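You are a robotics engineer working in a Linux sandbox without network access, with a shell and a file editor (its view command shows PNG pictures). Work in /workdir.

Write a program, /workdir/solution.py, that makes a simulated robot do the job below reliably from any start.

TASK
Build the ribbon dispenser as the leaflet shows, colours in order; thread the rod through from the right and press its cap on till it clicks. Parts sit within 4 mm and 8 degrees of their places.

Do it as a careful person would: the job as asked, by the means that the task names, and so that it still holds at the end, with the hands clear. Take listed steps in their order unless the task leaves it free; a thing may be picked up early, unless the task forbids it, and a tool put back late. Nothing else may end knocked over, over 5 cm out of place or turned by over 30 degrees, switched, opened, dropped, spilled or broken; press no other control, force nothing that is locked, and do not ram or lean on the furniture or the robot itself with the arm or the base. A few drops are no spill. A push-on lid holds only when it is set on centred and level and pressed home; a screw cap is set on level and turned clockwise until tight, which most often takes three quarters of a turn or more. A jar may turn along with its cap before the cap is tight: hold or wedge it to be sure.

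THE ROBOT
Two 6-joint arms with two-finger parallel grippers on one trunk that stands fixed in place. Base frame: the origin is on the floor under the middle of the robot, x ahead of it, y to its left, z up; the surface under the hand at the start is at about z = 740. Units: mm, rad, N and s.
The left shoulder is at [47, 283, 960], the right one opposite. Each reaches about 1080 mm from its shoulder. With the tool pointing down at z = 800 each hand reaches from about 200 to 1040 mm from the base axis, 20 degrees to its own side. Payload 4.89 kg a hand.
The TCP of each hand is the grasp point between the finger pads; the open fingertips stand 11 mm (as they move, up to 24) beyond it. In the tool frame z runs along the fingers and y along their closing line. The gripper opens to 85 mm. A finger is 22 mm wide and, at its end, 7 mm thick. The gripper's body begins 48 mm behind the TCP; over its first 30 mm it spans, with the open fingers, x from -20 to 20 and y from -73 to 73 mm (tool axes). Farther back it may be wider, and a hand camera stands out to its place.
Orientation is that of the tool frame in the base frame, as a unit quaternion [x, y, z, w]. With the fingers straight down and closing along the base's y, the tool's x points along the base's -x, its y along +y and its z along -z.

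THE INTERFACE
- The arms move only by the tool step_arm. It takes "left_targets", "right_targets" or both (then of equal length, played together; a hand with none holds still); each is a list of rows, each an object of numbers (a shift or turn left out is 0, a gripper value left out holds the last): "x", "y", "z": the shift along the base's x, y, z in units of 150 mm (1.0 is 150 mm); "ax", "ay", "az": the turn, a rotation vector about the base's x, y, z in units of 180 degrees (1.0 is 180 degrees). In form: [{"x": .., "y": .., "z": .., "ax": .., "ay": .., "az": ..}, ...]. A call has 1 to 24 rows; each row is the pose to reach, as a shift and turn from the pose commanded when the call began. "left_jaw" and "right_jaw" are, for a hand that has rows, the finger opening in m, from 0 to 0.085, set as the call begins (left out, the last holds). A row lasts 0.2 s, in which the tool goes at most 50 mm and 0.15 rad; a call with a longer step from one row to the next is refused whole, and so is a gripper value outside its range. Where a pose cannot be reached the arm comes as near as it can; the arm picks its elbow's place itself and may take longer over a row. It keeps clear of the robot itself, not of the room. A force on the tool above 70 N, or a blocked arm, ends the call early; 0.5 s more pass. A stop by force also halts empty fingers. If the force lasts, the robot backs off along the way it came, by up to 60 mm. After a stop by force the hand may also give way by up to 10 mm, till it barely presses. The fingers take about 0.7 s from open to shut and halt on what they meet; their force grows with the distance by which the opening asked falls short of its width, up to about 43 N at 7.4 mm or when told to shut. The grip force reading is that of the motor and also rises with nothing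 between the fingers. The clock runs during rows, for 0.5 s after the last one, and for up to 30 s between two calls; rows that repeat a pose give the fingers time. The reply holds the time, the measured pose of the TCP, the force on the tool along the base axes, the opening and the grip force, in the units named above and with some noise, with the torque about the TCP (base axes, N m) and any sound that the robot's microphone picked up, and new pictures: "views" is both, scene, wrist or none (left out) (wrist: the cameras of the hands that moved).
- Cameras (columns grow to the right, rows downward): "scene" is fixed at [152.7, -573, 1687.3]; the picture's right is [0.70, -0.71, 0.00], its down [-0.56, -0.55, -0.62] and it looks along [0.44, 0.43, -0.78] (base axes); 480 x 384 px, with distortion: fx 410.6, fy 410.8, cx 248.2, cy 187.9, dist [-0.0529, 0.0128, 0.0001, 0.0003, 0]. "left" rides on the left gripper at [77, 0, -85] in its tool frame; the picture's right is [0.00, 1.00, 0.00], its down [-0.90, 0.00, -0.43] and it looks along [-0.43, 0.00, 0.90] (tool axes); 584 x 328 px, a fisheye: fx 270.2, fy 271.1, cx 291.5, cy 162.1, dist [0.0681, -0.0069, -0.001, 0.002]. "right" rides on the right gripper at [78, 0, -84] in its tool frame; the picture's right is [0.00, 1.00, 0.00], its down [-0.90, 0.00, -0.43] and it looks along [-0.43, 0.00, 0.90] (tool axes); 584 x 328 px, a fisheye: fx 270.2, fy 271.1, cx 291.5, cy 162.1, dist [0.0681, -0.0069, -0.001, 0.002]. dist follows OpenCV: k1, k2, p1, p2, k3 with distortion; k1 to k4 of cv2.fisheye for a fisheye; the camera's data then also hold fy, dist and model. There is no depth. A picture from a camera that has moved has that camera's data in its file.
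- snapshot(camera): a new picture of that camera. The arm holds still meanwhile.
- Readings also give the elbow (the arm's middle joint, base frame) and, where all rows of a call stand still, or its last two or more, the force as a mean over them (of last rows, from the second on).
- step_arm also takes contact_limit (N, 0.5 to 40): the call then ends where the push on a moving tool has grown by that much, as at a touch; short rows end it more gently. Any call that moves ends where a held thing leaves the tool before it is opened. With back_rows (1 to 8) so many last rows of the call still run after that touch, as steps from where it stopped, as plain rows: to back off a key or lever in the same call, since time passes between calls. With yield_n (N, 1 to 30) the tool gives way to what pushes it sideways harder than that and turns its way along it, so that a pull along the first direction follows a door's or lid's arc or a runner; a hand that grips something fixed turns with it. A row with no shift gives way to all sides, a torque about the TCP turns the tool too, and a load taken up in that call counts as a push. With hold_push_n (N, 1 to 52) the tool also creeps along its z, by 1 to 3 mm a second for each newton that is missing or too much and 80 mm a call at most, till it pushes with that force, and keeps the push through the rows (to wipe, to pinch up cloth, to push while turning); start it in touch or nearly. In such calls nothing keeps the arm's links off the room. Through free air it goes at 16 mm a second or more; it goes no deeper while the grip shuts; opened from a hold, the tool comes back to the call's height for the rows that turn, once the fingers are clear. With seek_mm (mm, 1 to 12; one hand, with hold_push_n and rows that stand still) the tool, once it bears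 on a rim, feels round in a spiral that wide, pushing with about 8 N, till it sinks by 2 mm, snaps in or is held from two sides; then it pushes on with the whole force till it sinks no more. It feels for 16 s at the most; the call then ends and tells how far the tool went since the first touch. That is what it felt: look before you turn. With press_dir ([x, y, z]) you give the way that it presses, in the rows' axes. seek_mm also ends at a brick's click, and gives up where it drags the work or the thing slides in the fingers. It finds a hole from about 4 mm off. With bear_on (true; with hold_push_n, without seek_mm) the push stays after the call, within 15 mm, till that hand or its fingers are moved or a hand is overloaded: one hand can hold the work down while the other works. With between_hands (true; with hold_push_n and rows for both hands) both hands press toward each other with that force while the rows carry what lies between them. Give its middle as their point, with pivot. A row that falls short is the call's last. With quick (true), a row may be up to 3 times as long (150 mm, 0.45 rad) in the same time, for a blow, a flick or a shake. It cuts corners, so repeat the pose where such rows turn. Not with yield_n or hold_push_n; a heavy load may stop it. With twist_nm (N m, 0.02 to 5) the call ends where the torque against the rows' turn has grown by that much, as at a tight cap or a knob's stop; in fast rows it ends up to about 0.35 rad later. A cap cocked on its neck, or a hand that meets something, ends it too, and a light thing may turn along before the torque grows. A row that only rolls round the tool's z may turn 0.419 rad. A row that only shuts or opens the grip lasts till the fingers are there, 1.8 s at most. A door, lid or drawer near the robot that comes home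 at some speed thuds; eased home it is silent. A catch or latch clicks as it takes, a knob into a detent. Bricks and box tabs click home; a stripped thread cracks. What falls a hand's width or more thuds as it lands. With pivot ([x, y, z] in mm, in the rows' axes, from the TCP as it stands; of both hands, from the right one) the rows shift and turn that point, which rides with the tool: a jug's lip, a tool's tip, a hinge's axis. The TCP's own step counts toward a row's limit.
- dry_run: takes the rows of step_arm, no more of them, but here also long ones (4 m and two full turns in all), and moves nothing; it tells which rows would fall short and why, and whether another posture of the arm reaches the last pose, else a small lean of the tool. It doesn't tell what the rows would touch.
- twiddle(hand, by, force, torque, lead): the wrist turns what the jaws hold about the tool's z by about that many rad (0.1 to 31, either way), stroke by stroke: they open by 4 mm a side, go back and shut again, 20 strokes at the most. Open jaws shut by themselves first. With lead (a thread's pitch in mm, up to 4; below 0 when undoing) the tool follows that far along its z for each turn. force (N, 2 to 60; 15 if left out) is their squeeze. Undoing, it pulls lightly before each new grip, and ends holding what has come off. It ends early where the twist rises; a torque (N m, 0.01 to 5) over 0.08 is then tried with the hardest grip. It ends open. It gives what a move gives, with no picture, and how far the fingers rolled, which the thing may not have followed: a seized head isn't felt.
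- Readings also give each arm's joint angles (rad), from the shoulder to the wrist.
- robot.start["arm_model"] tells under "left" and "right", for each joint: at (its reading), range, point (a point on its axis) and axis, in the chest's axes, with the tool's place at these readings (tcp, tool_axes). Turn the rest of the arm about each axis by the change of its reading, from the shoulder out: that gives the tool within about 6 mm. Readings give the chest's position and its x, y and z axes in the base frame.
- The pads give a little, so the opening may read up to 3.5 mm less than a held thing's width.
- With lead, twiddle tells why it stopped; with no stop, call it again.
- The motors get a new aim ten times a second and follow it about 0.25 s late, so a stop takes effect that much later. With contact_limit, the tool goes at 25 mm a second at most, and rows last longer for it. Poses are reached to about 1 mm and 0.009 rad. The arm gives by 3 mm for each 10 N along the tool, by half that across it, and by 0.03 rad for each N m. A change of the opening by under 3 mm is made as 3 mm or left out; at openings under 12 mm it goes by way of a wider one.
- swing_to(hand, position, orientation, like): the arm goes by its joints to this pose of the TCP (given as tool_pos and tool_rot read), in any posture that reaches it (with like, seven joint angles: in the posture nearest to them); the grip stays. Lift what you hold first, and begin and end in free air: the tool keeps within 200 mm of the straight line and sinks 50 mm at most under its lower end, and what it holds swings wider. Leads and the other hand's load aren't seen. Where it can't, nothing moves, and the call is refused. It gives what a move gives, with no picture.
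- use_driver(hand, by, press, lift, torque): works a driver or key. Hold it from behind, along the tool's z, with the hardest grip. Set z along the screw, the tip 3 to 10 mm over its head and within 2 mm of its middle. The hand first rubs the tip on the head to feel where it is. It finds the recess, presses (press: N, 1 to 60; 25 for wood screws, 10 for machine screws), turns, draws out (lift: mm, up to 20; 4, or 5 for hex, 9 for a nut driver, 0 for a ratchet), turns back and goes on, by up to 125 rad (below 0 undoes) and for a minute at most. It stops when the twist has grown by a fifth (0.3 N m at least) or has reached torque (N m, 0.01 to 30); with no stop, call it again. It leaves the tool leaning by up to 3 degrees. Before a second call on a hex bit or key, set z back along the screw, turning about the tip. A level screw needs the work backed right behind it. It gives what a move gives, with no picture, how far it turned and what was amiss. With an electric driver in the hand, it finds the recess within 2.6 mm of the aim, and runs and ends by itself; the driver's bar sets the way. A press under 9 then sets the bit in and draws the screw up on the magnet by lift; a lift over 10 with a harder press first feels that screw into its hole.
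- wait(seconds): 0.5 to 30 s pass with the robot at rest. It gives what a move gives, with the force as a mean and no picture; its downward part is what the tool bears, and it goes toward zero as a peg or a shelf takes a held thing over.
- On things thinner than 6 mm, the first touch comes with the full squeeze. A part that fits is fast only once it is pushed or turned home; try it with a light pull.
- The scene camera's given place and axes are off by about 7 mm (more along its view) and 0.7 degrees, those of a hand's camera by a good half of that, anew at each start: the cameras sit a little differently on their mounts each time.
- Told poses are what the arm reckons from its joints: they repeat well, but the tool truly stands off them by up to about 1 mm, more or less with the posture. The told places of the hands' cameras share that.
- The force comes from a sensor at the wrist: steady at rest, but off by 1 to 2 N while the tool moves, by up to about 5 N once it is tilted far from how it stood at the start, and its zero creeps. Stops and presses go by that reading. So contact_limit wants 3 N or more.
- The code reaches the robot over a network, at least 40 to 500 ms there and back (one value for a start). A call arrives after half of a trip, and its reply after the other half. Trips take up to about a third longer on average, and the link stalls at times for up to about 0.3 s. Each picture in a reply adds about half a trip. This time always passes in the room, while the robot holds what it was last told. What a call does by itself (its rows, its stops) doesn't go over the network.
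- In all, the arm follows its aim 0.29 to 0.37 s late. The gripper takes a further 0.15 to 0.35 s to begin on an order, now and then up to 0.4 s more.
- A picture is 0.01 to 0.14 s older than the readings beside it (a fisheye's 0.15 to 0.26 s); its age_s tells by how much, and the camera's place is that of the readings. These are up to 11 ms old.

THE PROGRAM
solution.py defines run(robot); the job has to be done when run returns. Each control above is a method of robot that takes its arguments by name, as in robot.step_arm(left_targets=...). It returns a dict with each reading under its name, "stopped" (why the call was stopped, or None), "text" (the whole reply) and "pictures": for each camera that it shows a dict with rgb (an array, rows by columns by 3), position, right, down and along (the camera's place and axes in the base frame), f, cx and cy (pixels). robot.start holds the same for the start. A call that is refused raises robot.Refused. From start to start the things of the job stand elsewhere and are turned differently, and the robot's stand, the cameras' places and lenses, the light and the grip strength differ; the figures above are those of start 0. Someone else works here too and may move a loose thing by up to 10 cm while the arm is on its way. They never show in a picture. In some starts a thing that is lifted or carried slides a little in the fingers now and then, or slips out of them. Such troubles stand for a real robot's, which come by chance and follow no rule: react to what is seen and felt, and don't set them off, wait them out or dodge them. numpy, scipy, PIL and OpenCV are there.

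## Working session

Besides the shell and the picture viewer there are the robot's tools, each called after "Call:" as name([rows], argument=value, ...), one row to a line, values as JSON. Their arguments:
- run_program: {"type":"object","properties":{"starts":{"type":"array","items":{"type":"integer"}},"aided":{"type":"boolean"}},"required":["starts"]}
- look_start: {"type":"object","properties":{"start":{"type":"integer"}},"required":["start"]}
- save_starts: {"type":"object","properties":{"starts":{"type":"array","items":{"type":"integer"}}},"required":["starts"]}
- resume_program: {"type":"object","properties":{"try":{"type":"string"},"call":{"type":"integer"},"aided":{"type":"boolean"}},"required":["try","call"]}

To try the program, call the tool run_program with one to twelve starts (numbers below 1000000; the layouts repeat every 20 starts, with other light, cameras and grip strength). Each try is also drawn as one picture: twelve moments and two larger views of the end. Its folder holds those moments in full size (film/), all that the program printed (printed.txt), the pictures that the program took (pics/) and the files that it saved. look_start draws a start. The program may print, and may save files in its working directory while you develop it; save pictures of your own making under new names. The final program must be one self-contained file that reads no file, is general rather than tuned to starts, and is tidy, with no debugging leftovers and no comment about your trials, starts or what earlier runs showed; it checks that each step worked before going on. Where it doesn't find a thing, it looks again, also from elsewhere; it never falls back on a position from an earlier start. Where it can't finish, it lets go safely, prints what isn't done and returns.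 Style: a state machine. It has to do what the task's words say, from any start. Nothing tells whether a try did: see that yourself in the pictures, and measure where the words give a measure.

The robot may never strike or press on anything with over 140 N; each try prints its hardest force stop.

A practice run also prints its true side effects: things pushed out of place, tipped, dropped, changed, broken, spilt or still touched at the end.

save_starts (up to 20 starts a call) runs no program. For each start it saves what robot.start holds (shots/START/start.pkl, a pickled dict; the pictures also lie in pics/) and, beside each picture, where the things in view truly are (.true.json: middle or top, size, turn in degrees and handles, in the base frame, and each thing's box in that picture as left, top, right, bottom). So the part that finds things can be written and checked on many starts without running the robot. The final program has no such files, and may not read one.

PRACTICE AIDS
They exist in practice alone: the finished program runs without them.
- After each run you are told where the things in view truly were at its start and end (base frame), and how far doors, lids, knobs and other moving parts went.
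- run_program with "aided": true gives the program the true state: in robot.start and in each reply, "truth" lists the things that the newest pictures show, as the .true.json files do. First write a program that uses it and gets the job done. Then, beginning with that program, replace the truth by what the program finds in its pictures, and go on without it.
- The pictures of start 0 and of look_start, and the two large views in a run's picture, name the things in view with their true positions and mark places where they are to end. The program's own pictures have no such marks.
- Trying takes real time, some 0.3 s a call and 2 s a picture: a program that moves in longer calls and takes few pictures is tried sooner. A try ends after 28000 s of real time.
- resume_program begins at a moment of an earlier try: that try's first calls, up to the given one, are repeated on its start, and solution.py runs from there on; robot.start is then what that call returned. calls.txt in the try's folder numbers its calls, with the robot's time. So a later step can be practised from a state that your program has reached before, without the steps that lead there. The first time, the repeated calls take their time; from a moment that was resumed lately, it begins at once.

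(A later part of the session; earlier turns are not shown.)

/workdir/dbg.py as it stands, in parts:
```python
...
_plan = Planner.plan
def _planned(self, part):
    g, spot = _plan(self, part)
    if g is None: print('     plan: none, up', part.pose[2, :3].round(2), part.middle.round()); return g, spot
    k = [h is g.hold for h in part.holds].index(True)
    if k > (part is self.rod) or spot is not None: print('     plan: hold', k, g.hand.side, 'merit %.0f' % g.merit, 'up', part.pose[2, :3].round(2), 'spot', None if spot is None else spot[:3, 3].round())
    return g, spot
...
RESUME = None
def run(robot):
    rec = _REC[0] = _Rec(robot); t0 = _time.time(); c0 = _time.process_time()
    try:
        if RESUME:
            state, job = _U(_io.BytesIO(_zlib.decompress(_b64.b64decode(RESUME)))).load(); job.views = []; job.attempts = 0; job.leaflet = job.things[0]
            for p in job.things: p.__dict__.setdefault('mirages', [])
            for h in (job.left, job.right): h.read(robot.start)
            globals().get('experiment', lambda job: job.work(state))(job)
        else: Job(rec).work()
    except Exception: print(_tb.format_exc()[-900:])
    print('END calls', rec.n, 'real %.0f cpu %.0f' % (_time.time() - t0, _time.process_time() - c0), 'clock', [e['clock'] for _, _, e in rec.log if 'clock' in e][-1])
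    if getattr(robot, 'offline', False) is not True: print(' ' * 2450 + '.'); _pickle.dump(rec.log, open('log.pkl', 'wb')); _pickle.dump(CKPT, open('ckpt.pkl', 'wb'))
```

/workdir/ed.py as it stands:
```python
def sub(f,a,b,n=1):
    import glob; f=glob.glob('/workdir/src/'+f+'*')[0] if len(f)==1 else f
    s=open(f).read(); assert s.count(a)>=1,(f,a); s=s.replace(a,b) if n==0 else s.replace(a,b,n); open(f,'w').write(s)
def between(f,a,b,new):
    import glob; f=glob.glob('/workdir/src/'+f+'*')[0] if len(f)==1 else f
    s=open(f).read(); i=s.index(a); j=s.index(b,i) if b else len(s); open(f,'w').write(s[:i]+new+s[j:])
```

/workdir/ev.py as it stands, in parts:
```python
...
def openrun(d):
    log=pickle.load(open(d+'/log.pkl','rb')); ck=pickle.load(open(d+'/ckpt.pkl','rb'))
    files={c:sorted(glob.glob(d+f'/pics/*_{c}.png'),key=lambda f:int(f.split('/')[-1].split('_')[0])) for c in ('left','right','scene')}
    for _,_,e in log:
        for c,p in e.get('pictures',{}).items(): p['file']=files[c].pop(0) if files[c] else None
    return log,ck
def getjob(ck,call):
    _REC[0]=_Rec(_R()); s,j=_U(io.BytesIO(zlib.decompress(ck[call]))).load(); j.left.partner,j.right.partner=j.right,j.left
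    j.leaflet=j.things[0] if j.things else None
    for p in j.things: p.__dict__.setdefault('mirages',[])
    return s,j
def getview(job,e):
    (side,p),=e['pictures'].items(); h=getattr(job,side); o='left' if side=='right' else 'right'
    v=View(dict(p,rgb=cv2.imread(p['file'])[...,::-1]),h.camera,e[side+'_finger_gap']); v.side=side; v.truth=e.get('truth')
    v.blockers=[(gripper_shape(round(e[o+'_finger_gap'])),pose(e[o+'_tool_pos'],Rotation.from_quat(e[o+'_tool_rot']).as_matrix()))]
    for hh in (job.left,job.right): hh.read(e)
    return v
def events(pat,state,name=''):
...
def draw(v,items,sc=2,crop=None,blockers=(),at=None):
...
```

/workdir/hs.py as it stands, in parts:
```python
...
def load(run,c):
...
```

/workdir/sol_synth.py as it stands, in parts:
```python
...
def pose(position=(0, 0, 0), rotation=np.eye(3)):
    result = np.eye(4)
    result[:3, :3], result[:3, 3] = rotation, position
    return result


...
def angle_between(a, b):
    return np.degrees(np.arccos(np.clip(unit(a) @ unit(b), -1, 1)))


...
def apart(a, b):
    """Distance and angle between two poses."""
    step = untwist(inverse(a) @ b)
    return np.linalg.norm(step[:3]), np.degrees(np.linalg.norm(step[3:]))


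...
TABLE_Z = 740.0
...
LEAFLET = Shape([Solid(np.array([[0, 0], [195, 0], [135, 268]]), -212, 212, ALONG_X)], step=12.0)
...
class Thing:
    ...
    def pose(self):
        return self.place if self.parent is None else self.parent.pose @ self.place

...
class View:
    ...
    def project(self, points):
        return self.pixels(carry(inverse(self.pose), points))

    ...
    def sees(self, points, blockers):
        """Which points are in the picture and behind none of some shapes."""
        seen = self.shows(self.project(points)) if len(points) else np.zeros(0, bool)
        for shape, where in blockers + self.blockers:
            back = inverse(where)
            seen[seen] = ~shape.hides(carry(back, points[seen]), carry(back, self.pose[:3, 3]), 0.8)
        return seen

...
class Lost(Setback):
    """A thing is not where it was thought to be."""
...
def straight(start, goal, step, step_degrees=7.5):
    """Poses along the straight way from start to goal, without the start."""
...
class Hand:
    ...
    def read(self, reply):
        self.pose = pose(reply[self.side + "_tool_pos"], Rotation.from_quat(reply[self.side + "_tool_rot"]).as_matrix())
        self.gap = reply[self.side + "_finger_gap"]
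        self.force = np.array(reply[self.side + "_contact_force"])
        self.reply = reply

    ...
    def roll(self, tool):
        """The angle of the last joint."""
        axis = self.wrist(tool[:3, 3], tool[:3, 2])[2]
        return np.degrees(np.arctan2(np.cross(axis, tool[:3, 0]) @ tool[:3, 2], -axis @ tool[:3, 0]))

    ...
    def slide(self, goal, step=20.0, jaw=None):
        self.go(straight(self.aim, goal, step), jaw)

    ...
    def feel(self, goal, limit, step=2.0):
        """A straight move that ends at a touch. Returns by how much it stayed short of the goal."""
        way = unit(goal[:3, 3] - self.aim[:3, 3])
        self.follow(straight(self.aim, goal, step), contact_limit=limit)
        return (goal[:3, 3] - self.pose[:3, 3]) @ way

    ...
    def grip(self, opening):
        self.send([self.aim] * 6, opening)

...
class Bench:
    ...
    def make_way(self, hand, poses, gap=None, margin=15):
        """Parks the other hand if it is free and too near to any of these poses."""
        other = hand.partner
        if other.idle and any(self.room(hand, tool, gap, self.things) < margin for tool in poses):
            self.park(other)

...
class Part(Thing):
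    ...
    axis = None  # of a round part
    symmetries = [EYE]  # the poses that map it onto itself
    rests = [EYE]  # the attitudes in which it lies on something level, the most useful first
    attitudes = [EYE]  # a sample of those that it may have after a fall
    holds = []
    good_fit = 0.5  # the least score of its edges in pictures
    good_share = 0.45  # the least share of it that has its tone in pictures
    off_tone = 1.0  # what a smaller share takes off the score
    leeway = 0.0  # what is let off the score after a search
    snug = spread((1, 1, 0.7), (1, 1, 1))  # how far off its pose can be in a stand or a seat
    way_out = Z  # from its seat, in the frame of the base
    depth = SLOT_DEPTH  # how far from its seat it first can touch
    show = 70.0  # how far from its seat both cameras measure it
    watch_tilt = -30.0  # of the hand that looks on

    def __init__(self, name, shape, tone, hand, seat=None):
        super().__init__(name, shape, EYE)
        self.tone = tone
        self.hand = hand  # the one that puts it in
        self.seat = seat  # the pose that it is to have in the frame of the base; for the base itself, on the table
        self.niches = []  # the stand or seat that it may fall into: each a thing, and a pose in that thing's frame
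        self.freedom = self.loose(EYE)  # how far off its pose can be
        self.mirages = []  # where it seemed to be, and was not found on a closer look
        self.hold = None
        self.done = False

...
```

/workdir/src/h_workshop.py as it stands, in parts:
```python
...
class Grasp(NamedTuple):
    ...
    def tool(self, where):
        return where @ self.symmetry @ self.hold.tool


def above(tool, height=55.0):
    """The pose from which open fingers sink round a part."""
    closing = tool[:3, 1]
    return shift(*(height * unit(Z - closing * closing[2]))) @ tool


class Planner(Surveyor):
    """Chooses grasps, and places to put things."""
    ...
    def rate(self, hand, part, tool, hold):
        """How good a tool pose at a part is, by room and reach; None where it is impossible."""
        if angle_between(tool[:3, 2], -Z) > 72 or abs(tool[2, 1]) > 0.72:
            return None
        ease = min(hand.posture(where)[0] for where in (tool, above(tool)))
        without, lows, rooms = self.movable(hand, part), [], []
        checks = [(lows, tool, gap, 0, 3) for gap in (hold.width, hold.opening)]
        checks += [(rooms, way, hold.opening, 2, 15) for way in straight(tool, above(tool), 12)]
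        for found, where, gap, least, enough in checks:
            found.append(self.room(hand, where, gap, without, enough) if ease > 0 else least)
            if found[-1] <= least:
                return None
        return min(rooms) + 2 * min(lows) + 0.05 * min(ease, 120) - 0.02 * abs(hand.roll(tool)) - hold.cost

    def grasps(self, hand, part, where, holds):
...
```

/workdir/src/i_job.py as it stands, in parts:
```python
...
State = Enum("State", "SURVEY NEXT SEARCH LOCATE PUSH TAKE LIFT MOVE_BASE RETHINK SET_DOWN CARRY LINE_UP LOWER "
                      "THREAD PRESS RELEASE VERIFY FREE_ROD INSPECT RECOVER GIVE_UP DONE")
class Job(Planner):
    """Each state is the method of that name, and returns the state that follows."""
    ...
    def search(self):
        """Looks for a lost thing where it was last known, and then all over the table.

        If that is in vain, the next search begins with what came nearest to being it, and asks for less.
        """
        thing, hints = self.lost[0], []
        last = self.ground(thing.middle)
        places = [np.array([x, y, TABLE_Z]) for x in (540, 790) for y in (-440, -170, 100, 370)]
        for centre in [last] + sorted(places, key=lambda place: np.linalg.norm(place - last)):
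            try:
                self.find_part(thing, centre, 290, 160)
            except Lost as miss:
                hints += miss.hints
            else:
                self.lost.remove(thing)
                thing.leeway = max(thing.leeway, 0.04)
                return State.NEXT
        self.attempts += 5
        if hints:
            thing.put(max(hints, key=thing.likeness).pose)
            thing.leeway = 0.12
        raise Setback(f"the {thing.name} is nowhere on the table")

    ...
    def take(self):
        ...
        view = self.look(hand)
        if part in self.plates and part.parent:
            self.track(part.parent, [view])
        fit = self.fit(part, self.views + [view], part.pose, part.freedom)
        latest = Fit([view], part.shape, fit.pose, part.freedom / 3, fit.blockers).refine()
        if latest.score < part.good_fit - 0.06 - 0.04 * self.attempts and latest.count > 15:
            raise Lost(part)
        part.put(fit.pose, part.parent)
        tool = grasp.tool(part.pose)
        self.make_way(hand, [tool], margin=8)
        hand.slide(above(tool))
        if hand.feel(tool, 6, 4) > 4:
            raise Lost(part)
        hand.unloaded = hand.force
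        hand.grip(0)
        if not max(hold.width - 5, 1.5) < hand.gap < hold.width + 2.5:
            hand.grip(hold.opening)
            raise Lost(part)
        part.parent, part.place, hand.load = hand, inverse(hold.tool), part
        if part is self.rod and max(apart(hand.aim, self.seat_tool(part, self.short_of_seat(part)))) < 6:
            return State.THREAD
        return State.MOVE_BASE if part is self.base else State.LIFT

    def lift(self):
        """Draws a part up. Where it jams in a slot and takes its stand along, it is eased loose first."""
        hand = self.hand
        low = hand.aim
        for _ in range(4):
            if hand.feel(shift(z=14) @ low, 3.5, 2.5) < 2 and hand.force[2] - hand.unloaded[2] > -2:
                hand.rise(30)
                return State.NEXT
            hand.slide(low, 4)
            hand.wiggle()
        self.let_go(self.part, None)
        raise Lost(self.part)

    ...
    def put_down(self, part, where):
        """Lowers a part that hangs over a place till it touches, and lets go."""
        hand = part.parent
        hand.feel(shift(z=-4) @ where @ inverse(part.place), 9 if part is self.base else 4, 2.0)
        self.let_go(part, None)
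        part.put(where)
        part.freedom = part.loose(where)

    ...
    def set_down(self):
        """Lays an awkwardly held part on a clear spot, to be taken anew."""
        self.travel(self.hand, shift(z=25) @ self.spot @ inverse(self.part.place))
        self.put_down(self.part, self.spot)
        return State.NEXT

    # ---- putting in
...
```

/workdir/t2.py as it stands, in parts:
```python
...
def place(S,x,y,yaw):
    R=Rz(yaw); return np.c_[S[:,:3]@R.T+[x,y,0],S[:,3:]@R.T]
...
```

View /workdir/v/a.png

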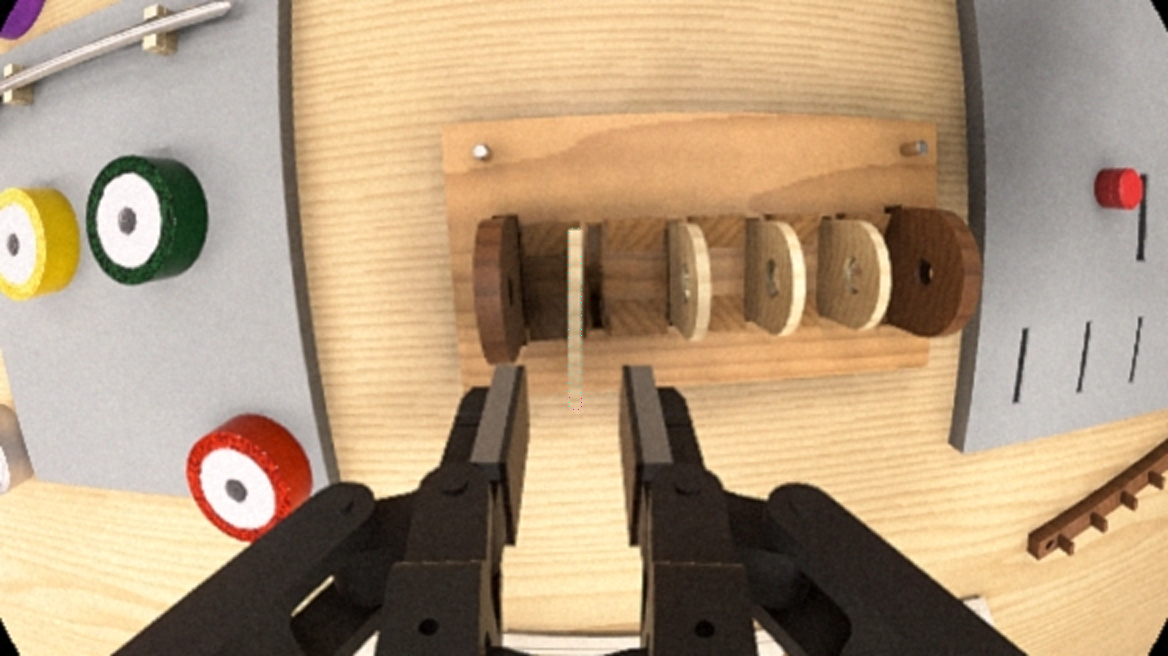

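```bash
cd /workdir && ls runs/030_start104/film | tail -4; python - <<'E'
import pickle
log=pickle.load(open('runs/030_start104/log.pkl','rb'))
seen=0
for i,(n,kw,e) in enumerate(log):
    if i>200 and e.get('pictures'):
        for t in e.get('truth') or []:
            if t['name']=='plywood divider' and t['centre'][0]>900: print(i,end=' ')
print([t for t in log[0][2]['truth'] if 'leaflet' in t['name']])
E
cat src/d_search.py
```

```text
08_603s.png
09_770s.png
10_1147s.png
11_1279s.png
208 210 212 214 216 218 220 222 224 226 228 230 232 234 236 238 240 242 244 246 248 250 252 254 256 258 260 264 266 268 270 272 276 278 282 284 286 288 290 292 294 296 298 302 304 308 310 []
# ====================================================================== finding things by colour, seen from above

NEUTRAL = (-0.16, -0.28)


def around(point, reach):
    return point[0] - reach, point[0] + reach, point[1] - reach, point[1] + reach


def hue_distance(tones, hue):
    return np.hypot(tones[..., 1] - hue[0], tones[..., 2] - hue[1])


def neutral(tones):
    return ramp(hue_distance(tones, NEUTRAL), 0.19, 0.11)


def gray(tones):
    return neutral(tones) * ramp(tones[..., 0], -0.9, -0.6)


def white(tones):
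    return neutral(tones) * ramp(tones[..., 0], -0.08, 0.17)


def wood(tones):
    return ramp(hue_distance(tones, (0.01, 0.02)), 0.17, 0.10) * ramp(tones[..., 0], -0.9, -0.6)


def plywood(tones):
    """In a strong light it burns out to white."""
    return np.maximum(wood(tones), 0.6 * neutral(tones) * ramp(tones[..., 0], -0.05, 0.03))


def beech(tones):
    warmth = 0.08 * tones[..., 1] + 0.12 * tones[..., 2]
    return ramp(warmth, 0.005, 0.016) * ramp(hue_distance(tones, (0.08, 0.12)), 0.4, 0.25)


def dark(tones):
    return ramp(tones[..., 0], -0.1, -0.7)


def groove(tones):
    shade = np.ascontiguousarray(tones[..., 0] - 0.5 * tones[..., 2])
    return ramp(cv2.morphologyEx(shade, cv2.MORPH_BLACKHAT, np.ones((7, 7), np.uint8)), 0.05, 0.3)


def walnut(tones):
    return ramp(tones[..., 1] - 0.5 * tones[..., 2], 0.0, 0.08) * ramp(tones[..., 0], -0.15, -0.45) \
        * ramp(tones[..., 1], 0.6, 0.45)


def cherry(tones):
    return ramp(tones[..., 1], 0.25, 0.45) * ramp(tones[..., 2], 0.0, -0.12)


COLOURS = {
    "green": lambda tones: ramp(tones[..., 1], -0.28, -0.42) * ramp(tones[..., 0], -0.3, -0.6),
    "red": lambda tones: ramp(tones[..., 1], 0.35, 0.55),
    "yellow": lambda tones: ramp(tones[..., 2], 0.3, 0.55) * ramp(tones[..., 1], 0.35, 0.2),
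    "purple": lambda tones: ramp(tones[..., 2], -0.45, -0.65),
}


def white_ribbon(tones):
    """Every roll has white labels, so any colour speaks against it."""
    coloured = np.max([tone(tones) for tone in COLOURS.values()], axis=0)
    return neutral(tones) * ramp(tones[..., 0], -0.45, -0.15) - 2.5 * coloured


RIBBONS = {"white": white_ribbon, **COLOURS}


def patch(half_x, half_y, x=0.0, y=0.0):
    return lambda u, v: (abs(u - x) <= half_x) & (abs(v - y) <= half_y)


def ring(inner, outer):
    return lambda u, v: (np.hypot(u, v) >= inner) & (np.hypot(u, v) <= outer)


def less(area, hole):
    return lambda u, v: area(u, v) & ~hole(u, v)


def slots(u, v):
    return np.any([patch(3.5, 21, x, SLOT_Y)(u, v) for x in (-END_X, END_X) + DIVIDER_XS], axis=0)


class Stencil:
    """How a thing looks from above: areas with the tones that they should, or should not, have."""

    def __init__(self, radius, cell, heights, parts):
        self.radius, self.cell, self.heights, self.parts = radius, cell, heights, parts


BOARD_STENCIL = Stencil(195, 5, [14], [(1, gray, less(patch(115, 130), patch(85, 100))),
                                       (-1, gray, less(patch(135, 150), patch(118, 133)))])
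LEAFLET_STENCIL = Stencil(250, 5, [4], [(1, wood, patch(205, 10, y=-14)), (-1, wood, patch(205, 12, y=14)),
                                        (1, neutral, patch(205, 7, y=9)),
                                        (-0.3, neutral, less(patch(240, 8, y=8), patch(215, 30)))])
BASE_STENCIL = Stencil(140, 2.5, [BASE_TOP], [(0.5, beech, less(patch(104, 54), patch(88, 34))),
                                              (-0.5, beech, less(patch(119, 69), patch(107, 57))),
                                              (1, groove, slots), (-1, groove, less(patch(100, 21, y=SLOT_Y), slots))])
GUIDE_STENCIL = Stencil(120, 2.5, [12, 26], [(1, walnut, patch(97, 7)),
                                             (-0.7, dark, less(patch(112, 26), patch(104, 17)))])
CAP_STENCILS = [Stencil(30, 2, [top + 17], [(1, cherry, ring(0, 9)), (-1, cherry, ring(22, 29))])
                for top in (0, BOARD_TOP)]


def roll_stencil(tone):
    """A white label in a band of ribbon. A white band counts for little, as the boards are pale too."""
    band, label, surround = (0.25, 1.0, -0.7) if tone is white_ribbon else (0.6, 0.6, -0.5)
    return Stencil(46, 2, [25, 32, 39], [(band, tone, ring(22.5, 26.5)), (label, white, ring(8, 17)),
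                                         (-0.3, white, ring(0, 4)), (surround, white, ring(37, 45))])


class Overhead:
    """Pictures laid onto a level plane, leaving out what known things cover."""

    def __init__(self, views, area, height, cell, covers=()):
        self.xs, self.ys = np.arange(area[0], area[1], cell), np.arange(area[2], area[3], cell)
        self.x, self.y = np.meshgrid(self.xs, self.ys)
        points = np.dstack([self.x, self.y, np.full(self.x.shape, TABLE_Z + height)])
        self.tones, self.weights = [], []
        for view in views:
            free = view.free.copy()
            for shape, where in covers:
                for solid in shape.solids:
                    local = carry(inverse(view.pose) @ where, solid.skin)
                    local = local[local[:, 2] > 0.2 * np.linalg.norm(local, axis=1)]
                    if len(local) > 2:
                        cv2.fillConvexPoly(free, cv2.convexHull(view.pixels(local).astype(np.int32)), 0)
            pixels = view.project(points)
            steepness = unit(view.pose[:3, 3] - points)[..., 2]
            self.tones.append(view.sample(view.tones, pixels))
            self.weights.append(view.sample(free, pixels) * np.clip(steepness, 0, 1) ** 4)
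        self.total = np.sum(self.weights, axis=0)
        self.seen = (self.total > 0.02).astype(np.float32)

    def layer(self, tone):
        summed = sum(tone(tones) * weights for tones, weights in zip(self.tones, self.weights))
        return (self.seen * summed / np.maximum(self.total, 1e-6)).astype(np.float32)


def find(views, stencil, area, yaws=(0,), covers=()):
    """The best place for a stencil in an area (x0, x1, y0, y1): its score, and a pose at the height that fits."""
    rim = stencil.radius
    reach = np.arange(-(rim // stencil.cell), rim // stencil.cell + 1) * stencil.cell
    x, y = np.meshgrid(reach, reach)
    best = (-np.inf, None)
    for height in stencil.heights:
        plan = Overhead(views, np.add(area, [-rim, rim, -rim, rim]), height, stencil.cell, covers)
        inside = (plan.x >= area[0]) & (plan.x <= area[1]) & (plan.y >= area[2]) & (plan.y <= area[3])
        size = [fft.next_fast_len(length, real=True) for length in plan.x.shape]
        layers = {tone: fft.rfft2(plan.layer(tone), size) for _, tone, _ in stencil.parts}
        for yaw in yaws:
            cos, sin = np.cos(np.radians(yaw)), np.sin(np.radians(yaw))
            spectrum = 0
            for weight, tone, region in stencil.parts:
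                kernel = region(x * cos + y * sin, y * cos - x * sin).astype(np.float32)
                spectrum = spectrum + layers[tone] * fft.rfft2(kernel * (weight / kernel.sum()), size).conj()
            score = np.roll(fft.irfft2(spectrum, size), len(reach) // 2, (0, 1))[:len(plan.ys), :len(plan.xs)]
            score[~inside] = -9
            at = np.unravel_index(score.argmax(), score.shape)
            if score[at] > best[0]:
                best = (float(score[at]), flat(plan.x[at], plan.y[at], TABLE_Z + height, yaw))
    return best


def front_edge(views, covers):
    """The table's near edge, as the slope and offset of x over y."""
    plan = Overhead(views, (300, 720, -450, 350), 0, 4, covers)
    change = np.cumsum((3 * plan.layer(wood) - 1) * plan.seen, axis=1)
    edge = plan.xs[change.argmin(1)]
    slope = np.median((edge[100:] - edge[:100]) / (plan.ys[100:] - plan.ys[:100]))
    return slope, np.median(edge - slope * plan.ys)


# ====================================================================== finding things by their edges, however they lie

class EdgeField:
    """For some pictures, how clearly an edge of each direction runs through each point over a level patch."""

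    CELL, LAYER, DIRECTIONS, LIFTS = 2.5, 5.0, 8, 8

    def __init__(self, views, centre, reach, shape, covers):
        self.views, self.shape, self.centre = views, shape, centre
        self.rim = int(shape.radius / self.CELL) + 2
        self.span = 2 * int(reach / self.CELL)
        area = around(centre, (self.rim + self.span // 2) * self.CELL)
        heights = np.arange(self.LIFTS + min(2 * shape.radius, 70) // self.LAYER + 1) * self.LAYER
        plans = (Overhead(views, area, height, self.CELL / 2, covers) for height in heights + centre[2] - TABLE_Z)
        layers = [[self.oriented(*seen) for seen in zip(plan.tones, plan.weights)] for plan in plans]
        self.field = np.ascontiguousarray(np.transpose(layers, (1, 2, 0, 3, 4)))

    def oriented(self, tones, weights):
        """Edges by the direction across them. An even grain does not count."""
        down, right = np.gradient(tones * np.float32([1, 2, 2]), axis=(0, 1))
        doubled = np.dstack([(right ** 2 - down ** 2).sum(2), 2 * (right * down).sum(2)])
        doubled *= ((weights > 0.04) / (np.linalg.norm(doubled, axis=2) + 0.025 ** 2))[..., None]
        doubled = (cv2.GaussianBlur(doubled, (0, 0), 1.2) - cv2.GaussianBlur(doubled, (0, 0), 7))[::2, ::2]
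        angles = 2 * np.pi * np.arange(self.DIRECTIONS) / self.DIRECTIONS
        return np.int16([100 * doubled @ [np.cos(angle), np.sin(angle)] for angle in angles])

    def best_place(self, rotation):
        """The score and pose of the place where the shape, so turned, lies best on the edges."""
        where = self.shape.standing(rotation, self.centre)
        total, count = np.zeros((self.LIFTS, self.span, self.span), np.int16), 0
        for view, field in zip(self.views, self.field):
            eye = view.pose[:3, 3]
            chosen = self.shape.shown(carry(inverse(where), eye))
            chosen = chosen[::1 + len(chosen) // 60]
            points, tangents = carry(where, self.shape.points[chosen]), self.shape.tangents[chosen] @ rotation[:3, :3].T
            sight = eye - points
            along = tangents - sight * tangents[:, 2:] / sight[:, 2:]
            directions = np.rint(np.arctan2(along[:, 0], -along[:, 1]) / np.pi * self.DIRECTIONS).astype(int)
            cells = np.rint((points - self.centre) / [self.CELL, self.CELL, self.LAYER]).astype(int)
            for direction, (x, y, z) in zip(directions % self.DIRECTIONS, cells + [self.rim, self.rim, 0]):
                total += field[direction, z:z + self.LIFTS, y:y + self.span, x:x + self.span]
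            count += len(chosen)
        z, y, x = np.unravel_index(total.argmax(), total.shape)
        found = shift((x - self.span // 2) * self.CELL, (y - self.span // 2) * self.CELL, z * self.LAYER) @ where
        return total[z, y, x] / (count + 20), found

    def poses(self, rotations):
        """The best place for each of some rotations, the likeliest first."""
        return [where for _, where in sorted(map(self.best_place, rotations), key=lambda place: -place[0])]
```

```bash
cd /workdir && cat > t74.py <<'E'
from ev import *
log,ck=openrun('runs/030_start104')
_,job=getjob(ck,206)
P=np.array([994,153,742.]); out=[]
for i in range(206,262):
    if log[i][2].get('pictures'):
        v=getview(job,log[i][2]); out.append((np.linalg.norm(v.pose[:3,3]-P)*(1+10*(not v.sees(P[None],[])[0])),i,v))
out.sort(key=lambda o:o[0])
print(job.leaflet.pose, [(round(o[0]),o[1]) for o in out[:4]])
ims=[draw(v,[(LEAFLET,job.leaflet.pose)],1.5 if 0 else 2)[::1,::1] for _,i,v in out[:2]]
for im,(_,i,v) in zip(ims,out):
    u=(v.project(P[None])[0]*2).astype(int); cv2.circle(im,tuple(u.tolist()),40,(255,0,0),1)
cv2.imwrite('v/a.png',cv2.resize(np.hstack(ims),None,fx=.7,fy=.7,interpolation=cv2.INTER_AREA)[...,::-1])
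E
python t74.py
```

```text
[[  -0.05    1.      0.   1000.  ]
 [  -1.     -0.05    0.   -165.  ]
 [   0.      0.      1.    740.  ]
 [   0.      0.      0.      1.  ]] [(376, 216), (389, 214), (406, 210), (410, 218)]
```

View /workdir/v/a.png

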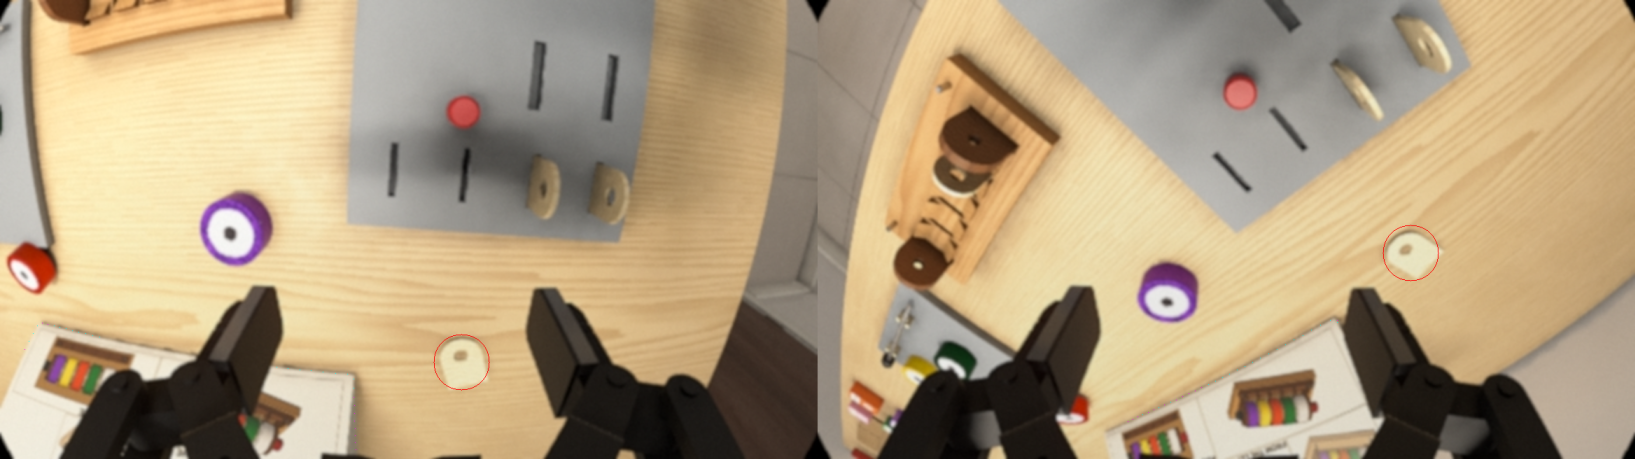

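```bash
cd /workdir && cp -r src src_030
python - <<'E'
from ed import *
sub('i','''        places = [np.array([x, y, TABLE_Z]) for x in (540, 790) for y in (-440, -170, 100, 370)]
        for centre in [last] + sorted(places, key=lambda place: np.linalg.norm(place - last)):
''','''        places = np.array([[x, y, TABLE_Z] for x in (540, 790, 990) for y in (-440, -170, 100, 370)])
        for centre in [last, *sorted(places, key=lambda place: np.linalg.norm(place - last) + 200 * (place[0] > 900))]:
''')
sub('i','''        tool = grasp.tool(part.pose)
        self.make_way(hand, [tool], margin=8)
        hand.slide(above(tool))
        if hand.feel(tool, 6, 4) > 4:
            raise Lost(part)
        hand.unloaded = hand.force
        hand.grip(0)
        if not max(hold.width - 5, 1.5) < hand.gap < hold.width + 2.5:
            hand.grip(hold.opening)
            raise Lost(part)
        part.parent,''','''        self.close_on(part, grasp.tool(part.pose))
        part.parent,''')
sub('i','''    def lift(self):''','''    def close_on(self, part, tool):
        hand, width, opening = self.hand, part.hold.width, self.opening(self.hand, part, tool)
        self.make_way(hand, [tool], margin=8)
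        hand.slide(above(tool), jaw=opening)
        if hand.feel(tool, 6, 4) <= 4:
            hand.unloaded = hand.force
            hand.grip(0)
            if max(width - 5, 1.5) < hand.gap < width + 2.5:
                return
            hand.grip(opening)
        part.misses.append(tool)
        raise Lost(part)

    def lift(self):''')
sub('i','''        self.put_down(self.part, self.spot)
''','''        self.put_down(self.part, self.spot)
        self.part.leeway = 0.12
''')
sub('g','''        self.hold = None
''','''        self.misses = []  # the tool poses at which a grasp of it has failed
        self.hold = None
''')
sub('g','''# what is let off the score after a search''','''# what is let off the score while it is known to be about''')
sub('h','''        if angle_between(tool[:3, 2], -Z) > 72 or abs(tool[2, 1]) > 0.72:
''','''        missed = sum(max(apart(tool, miss)) < 6 for miss in part.misses)
        if angle_between(tool[:3, 2], -Z) > 72 or abs(tool[2, 1]) > 0.72 or missed > 1:
''')
sub('h','''        return min(rooms) + 2 * min(lows) + 0.05 * min(ease, 120) - 0.02 * abs(hand.roll(tool)) - hold.cost
''','''        comfort = 0.05 * min(ease, 120) - 0.02 * abs(hand.roll(tool))
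        return min(rooms) + 2 * min(lows) + comfort - hold.cost - 6 * missed

    def opening(self, hand, part, tool):
        """The opening that best keeps sinking fingers clear both of a part and of its neighbours."""
        def room(gap):
            return sum(self.room(hand, way, gap, [hand.partner], 4.5) for way in straight(above(tool), tool, 6))

        return max((part.hold.opening - less for less in (0, 4, 8)), key=room)
''')
E
sed -i "s/p.__dict__.setdefault('mirages', \[\])/p.__dict__.setdefault('mirages', []); p.__dict__.setdefault('misses', [])/" dbg.py
sed -i "s/p.__dict__.setdefault('mirages',\[\])/p.__dict__.setdefault('mirages',[]); p.__dict__.setdefault('misses',[])/" ev.py
cat >> dbg.py <<'E'
_opening = Planner.opening
def _opened(self, hand, part, tool):
    o = _opening(self, hand, part, tool)
    if o != part.hold.opening: print('     plan: opening', o, 'of', part.hold.opening)
    return o
Planner.opening = _opened
E
python build.py; cat build.py; cat > t75.py <<'E'
from ev import *
import time
for pat in ('030',):
  for run,c,job,views in events(pat,'TAKE'):
    part=job.part
    if run[-2:] not in ('96','95','04','93'): continue
    g,spot=_plan(job,part)
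    if g is None: continue
    part.hold=g.hold; t=time.time(); o=_opening(job,g.hand,part,g.tool(part.pose))
    print(run,c,part.name,'hold',[h is g.hold for h in part.holds].index(True),'merit %.0f'%g.merit,o-g.hold.opening,'%.2fs'%(time.time()-t),flush=True)
E
timeout 550 python t75.py | awk '$0 !~ / 0(\.0)? [0-9.]+s$/ {print} END {print NR}'
```

```text
2452 lines
import glob,sys,pickle,base64
s=''.join(open(f).read() for f in sorted(glob.glob('/workdir/src/*.py')))
if 'final' not in sys.argv: s+=open('/workdir/dbg.py').read()
if 'resume' in sys.argv:
    i=sys.argv.index('resume'); c=pickle.load(open('/workdir/runs/%s/ckpt.pkl'%sys.argv[i+1],'rb'))
    s=s.replace('RESUME = None','RESUME = %r'%base64.b64encode(c[int(sys.argv[i+2])]))
if 'faults' in sys.argv: s=s.replace('FAULTS = 0','FAULTS = '+sys.argv[sys.argv.index('faults')+1])
if 'balk' in sys.argv: s=s.replace('BALK = 0','BALK = '+sys.argv[sys.argv.index('balk')+1])
if 'exp' in sys.argv: s+=open(sys.argv[sys.argv.index('exp')+1]).read()
compile(s,'solution.py','exec'); open('/workdir/solution.py','w').write(s); print(s.count('\n'),'lines')
0Traceback (most recent call last):
  File "/workdir/t75.py", line 7, in <module>
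    g,spot=_plan(job,part)
           ^^^^^
NameError: name '_plan' is not defined
```

```bash
cd /workdir && sed -i "s/_plan(job/ns['_plan'](job/; s/_opening(job/ns['_opening'](job/" t75.py && timeout 550 python t75.py > v/t75.txt; awk '$0 !~ / 0(\.0)? [0-9.]+s$/ {print} END {print NR}' v/t75.txt; sort -k9 v/t75.txt | awk '{print $NF}' | sort | tail -2
```

```text
030_start93 337 purple roll hold 0 merit 22 -4.0 0.14s
030_start96 236 divider hold 6 merit -5 -8.0 0.24s
030_start96 255 divider hold 6 merit -6 -8.0 0.17s
030_start96 274 divider hold 6 merit -6 -8.0 0.21s
030_start96 293 divider hold 6 merit -6 -8.0 0.26s
030_start96 312 divider hold 6 merit -6 -8.0 0.16s
030_start96 331 divider hold 6 merit -6 -8.0 0.24s
030_start96 350 divider hold 6 merit -6 -8.0 0.20s
030_start96 369 divider hold 6 merit -6 -8.0 0.15s
78
0.26s
0.28s
```

```bash
cd /workdir && python - <<'E'
import re
s=open('build.py').read()
a=s.index("if 'resume' in sys.argv"); b=s.index("if 'faults'")
s=s[:a]+'''R={}
for i,w in enumerate(sys.argv):
    if w=='resume':
        d='/workdir/runs/%s/'%sys.argv[i+1]; n=int(sys.argv[i+2]); c=pickle.load(open(d+'ckpt.pkl','rb')); log=pickle.load(open(d+'log.pkl','rb'))
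        R[tuple(log[n][2]['left_tool_pos']+log[n][2]['right_tool_pos'])]=base64.b64encode(c[n])
if R: s=s.replace('RESUME = None','RESUME = %r'%R)
if 'one' in sys.argv: s=s.replace('ONE = 0','ONE = 1')
'''+s[b:]
open('build.py','w').write(s)
s=open('dbg.py').read()
s=s.replace("_b64.b64decode(RESUME)","_b64.b64decode(RESUME[min(RESUME, key=lambda k: np.linalg.norm(np.r_[robot.start['left_tool_pos'], robot.start['right_tool_pos']] - k))])")
s=s.replace("RESUME = None\n","RESUME = None; ONE = 0\n")
s=s.replace("            globals().get('experiment'","""            if ONE:
                first, nxt = job.part, Job.next
                Job.next = lambda self: State.DONE if first.done else nxt(self)
            globals().get('experiment'""")
open('dbg.py','w').write(s)
E
grep -E '^#(20[0-9]) ' runs/030_start104/printed.txt; python build.py resume 030_start96 230 resume 030_start97 144 resume 030_start104 206 one; sed -n 228,233p runs/030_start96/calls.txt | cut -c1-150
```

```text
#201 CARRY divider
#204 RECOVER divider
#206 SEARCH divider
2455 lines
228 731.3 s step_arm
229 733.9 s step_arm
230 735.5 s step_arm
231 764.0 s step_arm
232 765.6 s step_arm
233 769.0 s step_arm
```

Call:
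resume_program(try="030_start96", call=230, aided=true)

```text
start 96: the program ran to its end; ended at 804 s after 25 calls; force stops 0; side effects: none; picture: runs/031_start96/film.png
truly, at the start (base frame, mm): dispenser base middle [700.0, -23.0, 758.0], turned 153.0 degrees; end plate middle [631.0, 372.0, 776.0], turned -90.0 degrees; end plate middle [631.0, 311.0, 776.0], turned -90.0 degrees; plywood divider middle [711.0, 373.0, 773.0], turned -90.0 degrees; plywood divider middle [711.0, 319.0, 773.0], turned -90.0 degrees; plywood divider middle [712.0, 265.0, 773.0], turned -90.0 degrees; plywood divider middle [712.0, 211.0, 773.0], turned -90.0 degrees; taped ribbon roll middle [741.0, -416.0, 752.0], turned 114.0 degrees; taped ribbon roll middle [615.0, -215.0, 766.0], turned -90.0 degrees; taped ribbon roll middle [740.0, -181.0, 766.0], turned -150.0 degrees; taped ribbon roll middle [615.0, -305.0, 766.0], turned -90.0 degrees; taped ribbon roll middle [459.0, -347.0, 752.0], turned -70.0 degrees; headed rod middle [528.0, -262.0, 768.0], turned -92.0 degrees; ribbon guide middle [813.0, 360.0, 753.0], turned -73.0 degrees; rod cap middle [617.0, 270.0, 764.0], turned -33.0 degrees; ribbon board middle [630.0, -260.0, 755.0], turned -90.0 degrees
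truly, at the end (base frame, mm): dispenser base middle [649.0, 35.0, 758.0], turned -90.0 degrees; end plate middle [656.0, 117.0, 784.0], turned -90.0 degrees; end plate middle [656.0, -47.0, 784.0], turned -90.0 degrees; plywood divider middle [657.0, -13.0, 781.0], turned -90.0 degrees; plywood divider middle [657.0, 19.0, 781.0], turned -90.0 degrees; plywood divider middle [657.0, 50.0, 781.0], turned -90.0 degrees; plywood divider middle [656.0, 83.0, 781.0], turned -90.0 degrees; taped ribbon roll middle [741.0, -416.0, 752.0], turned 114.0 degrees; taped ribbon roll middle [615.0, -215.0, 766.0], turned -90.0 degrees; taped ribbon roll middle [740.0, -181.0, 766.0], turned -150.0 degrees; taped ribbon roll middle [615.0, -305.0, 766.0], turned -90.0 degrees; taped ribbon roll middle [459.0, -347.0, 752.0], turned -70.0 degrees; headed rod middle [528.0, -262.0, 768.0], turned -92.0 degrees; ribbon guide middle [813.0, 360.0, 753.0], turned -73.0 degrees; rod cap middle [617.0, 270.0, 764.0], turned -33.0 degrees; ribbon board middle [630.0, -260.0, 755.0], turned -90.0 degrees
yaw -1.9
END calls 25 real 55 cpu 4 clock 803.5
                                                                                                                                                                                                                                                                                                                                                                                                                                                                                                                                                                                                                                                                                                                                                                                                                                                                                                                                                                                                                                                                                                                                                                                                                                                                                               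                                                                                                                                                                                                                                                                                                                                                                                                                                                                                                                                                                                                                                                                                                                                                                                                                                                                                                                                                                                                                                                                                                                                                                                                                                                   .
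```

Call:
resume_program(try="030_start97", call=144, aided=true)

```text
start 97: the program ran to its end; ended at 487 s after 31 calls; force stops 0; side effects: none; picture: runs/032_start97/film.png
truly, at the start (base frame, mm): dispenser base middle [598.0, -80.0, 758.0], turned 133.0 degrees; end plate middle [656.0, 312.0, 776.0], turned -99.0 degrees; end plate middle [646.0, 252.0, 776.0], turned -99.0 degrees; plywood divider middle [735.0, 300.0, 773.0], turned -99.0 degrees; plywood divider middle [727.0, 246.0, 773.0], turned -99.0 degrees; plywood divider middle [718.0, 193.0, 773.0], turned -99.0 degrees; plywood divider middle [710.0, 140.0, 773.0], turned -99.0 degrees; taped ribbon roll middle [585.0, -504.0, 759.0], turned -159.0 degrees; taped ribbon roll middle [646.0, -325.0, 766.0], turned -102.0 degrees; taped ribbon roll middle [714.0, -493.0, 766.0], turned 1.0 degrees; taped ribbon roll middle [627.0, -413.0, 766.0], turned -102.0 degrees; taped ribbon roll middle [734.0, -380.0, 766.0], turned -14.0 degrees; headed rod middle [551.0, -352.0, 768.0], turned -103.0 degrees; ribbon guide middle [546.0, 285.0, 767.0], turned -135.0 degrees; rod cap middle [634.0, 173.0, 764.0], turned -99.0 degrees; divider board middle [638.0, 233.0, 747.0], turned -99.0 degrees
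truly, at the end (base frame, mm): dispenser base middle [625.0, -90.0, 758.0], turned -90.0 degrees; end plate middle [632.0, -8.0, 784.0], turned -90.0 degrees; end plate middle [633.0, -172.0, 784.0], turned -90.0 degrees; plywood divider middle [735.0, 300.0, 773.0], turned -99.0 degrees; plywood divider middle [633.0, -106.0, 781.0], turned -90.0 degrees; plywood divider middle [632.0, -74.0, 781.0], turned -90.0 degrees; plywood divider middle [632.0, -42.0, 781.0], turned -90.0 degrees; taped ribbon roll middle [585.0, -504.0, 759.0], turned -159.0 degrees; taped ribbon roll middle [646.0, -325.0, 766.0], turned -102.0 degrees; taped ribbon roll middle [714.0, -493.0, 766.0], turned 1.0 degrees; taped ribbon roll middle [627.0, -413.0, 766.0], turned -102.0 degrees; taped ribbon roll middle [734.0, -380.0, 766.0], turned -14.0 degrees; headed rod middle [551.0, -352.0, 768.0], turned -103.0 degrees; ribbon guide middle [546.0, 285.0, 767.0], turned -135.0 degrees; rod cap middle [634.0, 173.0, 764.0], turned -99.0 degrees; ribbon board middle [651.0, -372.0, 755.0], turned -102.0 degrees
w 0.2
END calls 31 real 187 cpu 100 clock 487.3
                                                                                                                                                                                                                                                                                                                                                                                                                                                                                                                                                                                                                                                                                                                                                                                                                                                                                                                                                                                                                                                                                                                                                                                                                                                                                       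                                                                                                                                                                                                                                                                                                                                                                                                                                                                                                                                                                                                                                                                                                                                                                                                                                                                                                                                                                                                                                                                                                                                                                                                                                                           .
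```

Call:
resume_program(try="030_start104", call=206, aided=true)

```text
start 104: the program ran to its end; ended at 983 s after 87 calls; force stops 0; side effects: none; picture: runs/033_start104/film.png
truly, at the start (base frame, mm): dispenser base middle [694.0, -156.0, 758.0], turned -86.0 degrees; end plate middle [741.0, 256.0, 776.0], turned -94.0 degrees; end plate middle [736.0, 195.0, 776.0], turned -94.0 degrees; plywood divider middle [820.0, 251.0, 773.0], turned -94.0 degrees; plywood divider middle [817.0, 197.0, 773.0], turned -94.0 degrees; plywood divider middle [813.0, 143.0, 773.0], turned -94.0 degrees; plywood divider middle [810.0, 89.0, 773.0], turned -94.0 degrees; taped ribbon roll middle [863.0, -449.0, 766.0], turned 134.0 degrees; taped ribbon roll middle [732.0, -355.0, 766.0], turned -92.0 degrees; taped ribbon roll middle [903.0, -325.0, 760.0], turned -130.0 degrees; taped ribbon roll middle [697.0, -460.0, 766.0], turned -176.0 degrees; taped ribbon roll middle [857.0, -43.0, 752.0], turned 80.0 degrees; headed rod middle [644.0, -399.0, 768.0], turned -93.0 degrees; ribbon guide middle [589.0, 198.0, 765.0], turned 56.0 degrees; rod cap middle [766.0, 138.0, 764.0], turned -159.0 degrees; ribbon board middle [746.0, -401.0, 755.0], turned -92.0 degrees
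truly, at the end (base frame, mm): dispenser base middle [639.0, -93.0, 758.0], turned -90.0 degrees; end plate middle [646.0, -11.0, 784.0], turned -90.0 degrees; end plate middle [647.0, -175.0, 784.0], turned -90.0 degrees; plywood divider middle [820.0, 251.0, 773.0], turned -94.0 degrees; plywood divider middle [817.0, 197.0, 773.0], turned -94.0 degrees; plywood divider middle [646.0, -77.0, 781.0], turned 90.0 degrees; plywood divider middle [647.0, -45.0, 781.0], turned -90.0 degrees; taped ribbon roll middle [863.0, -449.0, 766.0], turned 134.0 degrees; taped ribbon roll middle [732.0, -355.0, 766.0], turned -92.0 degrees; taped ribbon roll middle [903.0, -325.0, 760.0], turned -130.0 degrees; taped ribbon roll middle [697.0, -460.0, 766.0], turned -176.0 degrees; taped ribbon roll middle [857.0, -43.0, 752.0], turned 80.0 degrees; headed rod middle [644.0, -399.0, 768.0], turned -93.0 degrees; ribbon guide middle [589.0, 198.0, 765.0], turned 56.0 degrees; rod cap middle [766.0, 138.0, 764.0], turned -159.0 degrees; divider board middle [730.0, 176.0, 747.0], turned -94.0 degrees
 -0.2
END calls 87 real 855 cpu 666 clock 982.8
                                                                                                                                                                                                                                                                                                                                                                                                                                                                                                                                                                                                                                                                                                                                                                                                                                                                                                                                                                                                                                                                                                                                                                                                                                                                                            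                                                                                                                                                                                                                                                                                                                                                                                                                                                                                                                                                                                                                                                                                                                                                                                                                                                                                                                                                                                                                                                                                                                                                                                                                                                      .
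```

```bash
cd /workdir && python build.py && cat moved.py && timeout 200 python moved.py 2>&1 | tail -40; wc -l v/synth2.txt; grep -v 'OK [0-9]* cpu [0-9]* $' v/synth2.txt | cut -c1-400; pgrep -fa synth | head
```

```text
2455 lines
import sys,pickle,glob,re,numpy as np
for d in sorted(sum([glob.glob(f'runs/{p}*') for p in sys.argv[1:]],[])):
    try: log=pickle.load(open(d+'/log.pkl','rb'))
    except Exception: continue
    known=[]; out=[]; last=0; hands=[]
    for i,(_,kw,e) in enumerate(log):
        if 'left_tool_pos' in e: hands+=[(i,e['left_tool_pos']),(i,e['right_tool_pos'])]
        if not e.get('pictures') or not e.get('truth'): continue
        for t in e['truth']:
            c=np.array(t['centre']); same=[k for k in known if k[0]==t['name']]
            k=min(same,key=lambda k:np.linalg.norm(k[1]-c),default=None)
            if k is not None and np.linalg.norm(k[1]-c)<6: k[1]=c; k[2]=i; continue
            cands=[k for k in same if np.linalg.norm(k[1]-c)<125 and not any(np.linalg.norm(k[1]-t2['centre'])<6 for t2 in e['truth'] if t2['name']==t['name'])]
            near=min(np.linalg.norm(np.array(p)-c) for j,p in hands[-40:])
            for k in cands:
                n2=min(np.linalg.norm(np.array(p)-k[1]) for j,p in hands if j>=k[2]-1)
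                if n2>45 and near>45: out.append('%s #%d-%d %s->%s'%(t['name'],k[2],i,k[1].astype(int).tolist(),c.astype(int).tolist())); known.remove(k) if False else None; k[0]='x'
            known.append([t['name'],c,i])
    txt=open(d+'/printed.txt').read()
    for m in re.finditer(r'LINE_UP (.*)\n(?:.*base v.*\n)(.*? (?:plate|divider|roll|rod|cap|guide) v2 sc (\S+) n\d+ d(\[.*?\]) r(\[.*?\]).*)',txt):
        dd,r=np.array(eval(m[4])),np.array(eval(m[5]))
        if np.linalg.norm(dd)>3.2 or np.linalg.norm(r)>3.5: out.append('slide '+m[1]+' '+m[2].strip()[:120])
    if out: print(d[5:],*out,sep='\n   ')
107 v/synth2.txt
245 (576, -50) FAIL 305 cpu 460 plan: none, up [-0.09 0. 1. ] [994. 187. 761.] | #264 PUSH guide | plan: none, up [-0.09 0. 1. ] [1014. 181. 761.] | #273 PUSH guide | PUSH: no way to take the guide | #277 PUSH guide
```

```bash
cd /workdir && timeout 500 python moved.py 016 020 021 025 027 028 030 2>&1 | grep -v slide | grep -B1 '#' | cut -c1-120 | head -90
```

```text
016_start14
   headed rod #284-292 [602, -356, 768]->[658, -277, 791]
016_start17
   taped ribbon roll #213-215 [714, -493, 766]->[689, -434, 766]
   headed rod #300-308 [551, -352, 768]->[633, -271, 789]
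016_start3
   headed rod #288-296 [596, -379, 768]->[647, -288, 790]
016_start9
   headed rod #289-297 [621, -195, 768]->[702, -110, 791]
020_start26
   headed rod #426-434 [613, -145, 791]->[613, -149, 764]
   headed rod #446-454 [613, -149, 764]->[612, -146, 794]
020_start27
   end plate #153-165 [620, -3, 853]->[618, -3, 787]
--
020_start29
   taped ribbon roll #308-311 [849, -376, 752]->[811, -438, 752]
   headed rod #358-370 [621, -195, 768]->[681, -133, 761]
   headed rod #382-390 [681, -133, 761]->[699, -109, 790]
020_start30
   dispenser base #31-34 [764, -17, 758]->[774, -69, 758]
   headed rod #505-513 [676, -323, 768]->[688, -249, 789]
020_start33
   headed rod #361-373 [473, -421, 768]->[512, -395, 762]
020_start34
   headed rod #365-373 [602, -356, 768]->[654, -276, 789]
020_start35
   headed rod #429-437 [509, -375, 768]->[604, -298, 790]
020_start36
   headed rod #312-325 [528, -262, 768]->[612, -230, 761]
   headed rod #337-345 [612, -230, 761]->[656, -206, 791]
021_start37
   headed rod #317-325 [551, -352, 768]->[634, -291, 789]
021_start38
   headed rod #419-431 [612, -356, 768]->[644, -329, 761]
021_start39
   headed rod #345-358 [500, -242, 768]->[566, -221, 761]
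021_start41
   dispenser base #31-33 [705, -74, 758]->[795, -103, 758]
   rod cap #67-78 [713, 188, 764]->[685, 83, 750]
   headed rod #390-403 [576, -300, 768]->[624, -268, 761]
   headed rod #415-423 [624, -268, 761]->[652, -245, 790]
021_start42
   headed rod #338-351 [650, -264, 768]->[698, -213, 761]
   headed rod #363-371 [698, -213, 761]->[755, -151, 790]
021_start43
   taped ribbon roll #71-84 [683, -500, 763]->[717, -589, 765]
   taped ribbon roll #71-84 [758, -326, 766]->[743, -403, 766]
   taped ribbon roll #71-84 [820, -415, 766]->[743, -403, 766]
   taped ribbon roll #71-84 [684, -420, 766]->[743, -403, 766]
   headed rod #71-84 [596, -379, 768]->[601, -496, 768]
   ribbon board #69-182 [698, -375, 755]->[699, -468, 755]
--
021_start46
   headed rod #328-337 [612, -145, 790]->[612, -146, 765]
   headed rod #349-357 [612, -146, 765]->[612, -144, 790]
021_start52
   headed rod #427-435 [567, -295, 758]->[580, -281, 787]
025_start49
   taped ribbon roll #266-268 [707, -147, 766]->[794, -168, 766]
   headed rod #457-465 [621, -195, 768]->[698, -109, 789]
--
025_start53
   taped ribbon roll #301-304 [713, -377, 763]->[748, -446, 752]
025_start54
   taped ribbon roll #225-228 [666, -264, 766]->[693, -352, 766]
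   headed rod #409-417 [602, -356, 768]->[657, -276, 789]
025_start57
   headed rod #395-408 [551, -352, 768]->[589, -331, 761]
   headed rod #420-428 [589, -331, 761]->[651, -291, 790]
025_start58
   headed rod #514-522 [744, -308, 761]->[749, -240, 790]
025_start59
   headed rod #397-405 [716, -146, 790]->[716, -147, 765]
   headed rod #417-425 [716, -147, 765]->[715, -145, 790]
025_start60
   taped ribbon roll #221-223 [438, -217, 759]->[447, -131, 752]
   headed rod #349-362 [463, -363, 768]->[519, -268, 759]
   headed rod #374-382 [519, -268, 759]->[530, -256, 788]
027_start61
   taped ribbon roll #195-197 [704, -483, 752]->[764, -516, 752]
   headed rod #436-444 [576, -299, 768]->[650, -247, 790]
027_start62
   rod cap #528-530 [763, 301, 764]->[676, 329, 764]
027_start63
   dispenser base #31-33 [754, -77, 758]->[679, -106, 758]
   headed rod #364-372 [596, -379, 768]->[649, -287, 790]
027_start66
   headed rod #343-357 [490, -190, 768]->[566, -166, 761]
   headed rod #369-377 [566, -166, 761]->[612, -145, 797]
```

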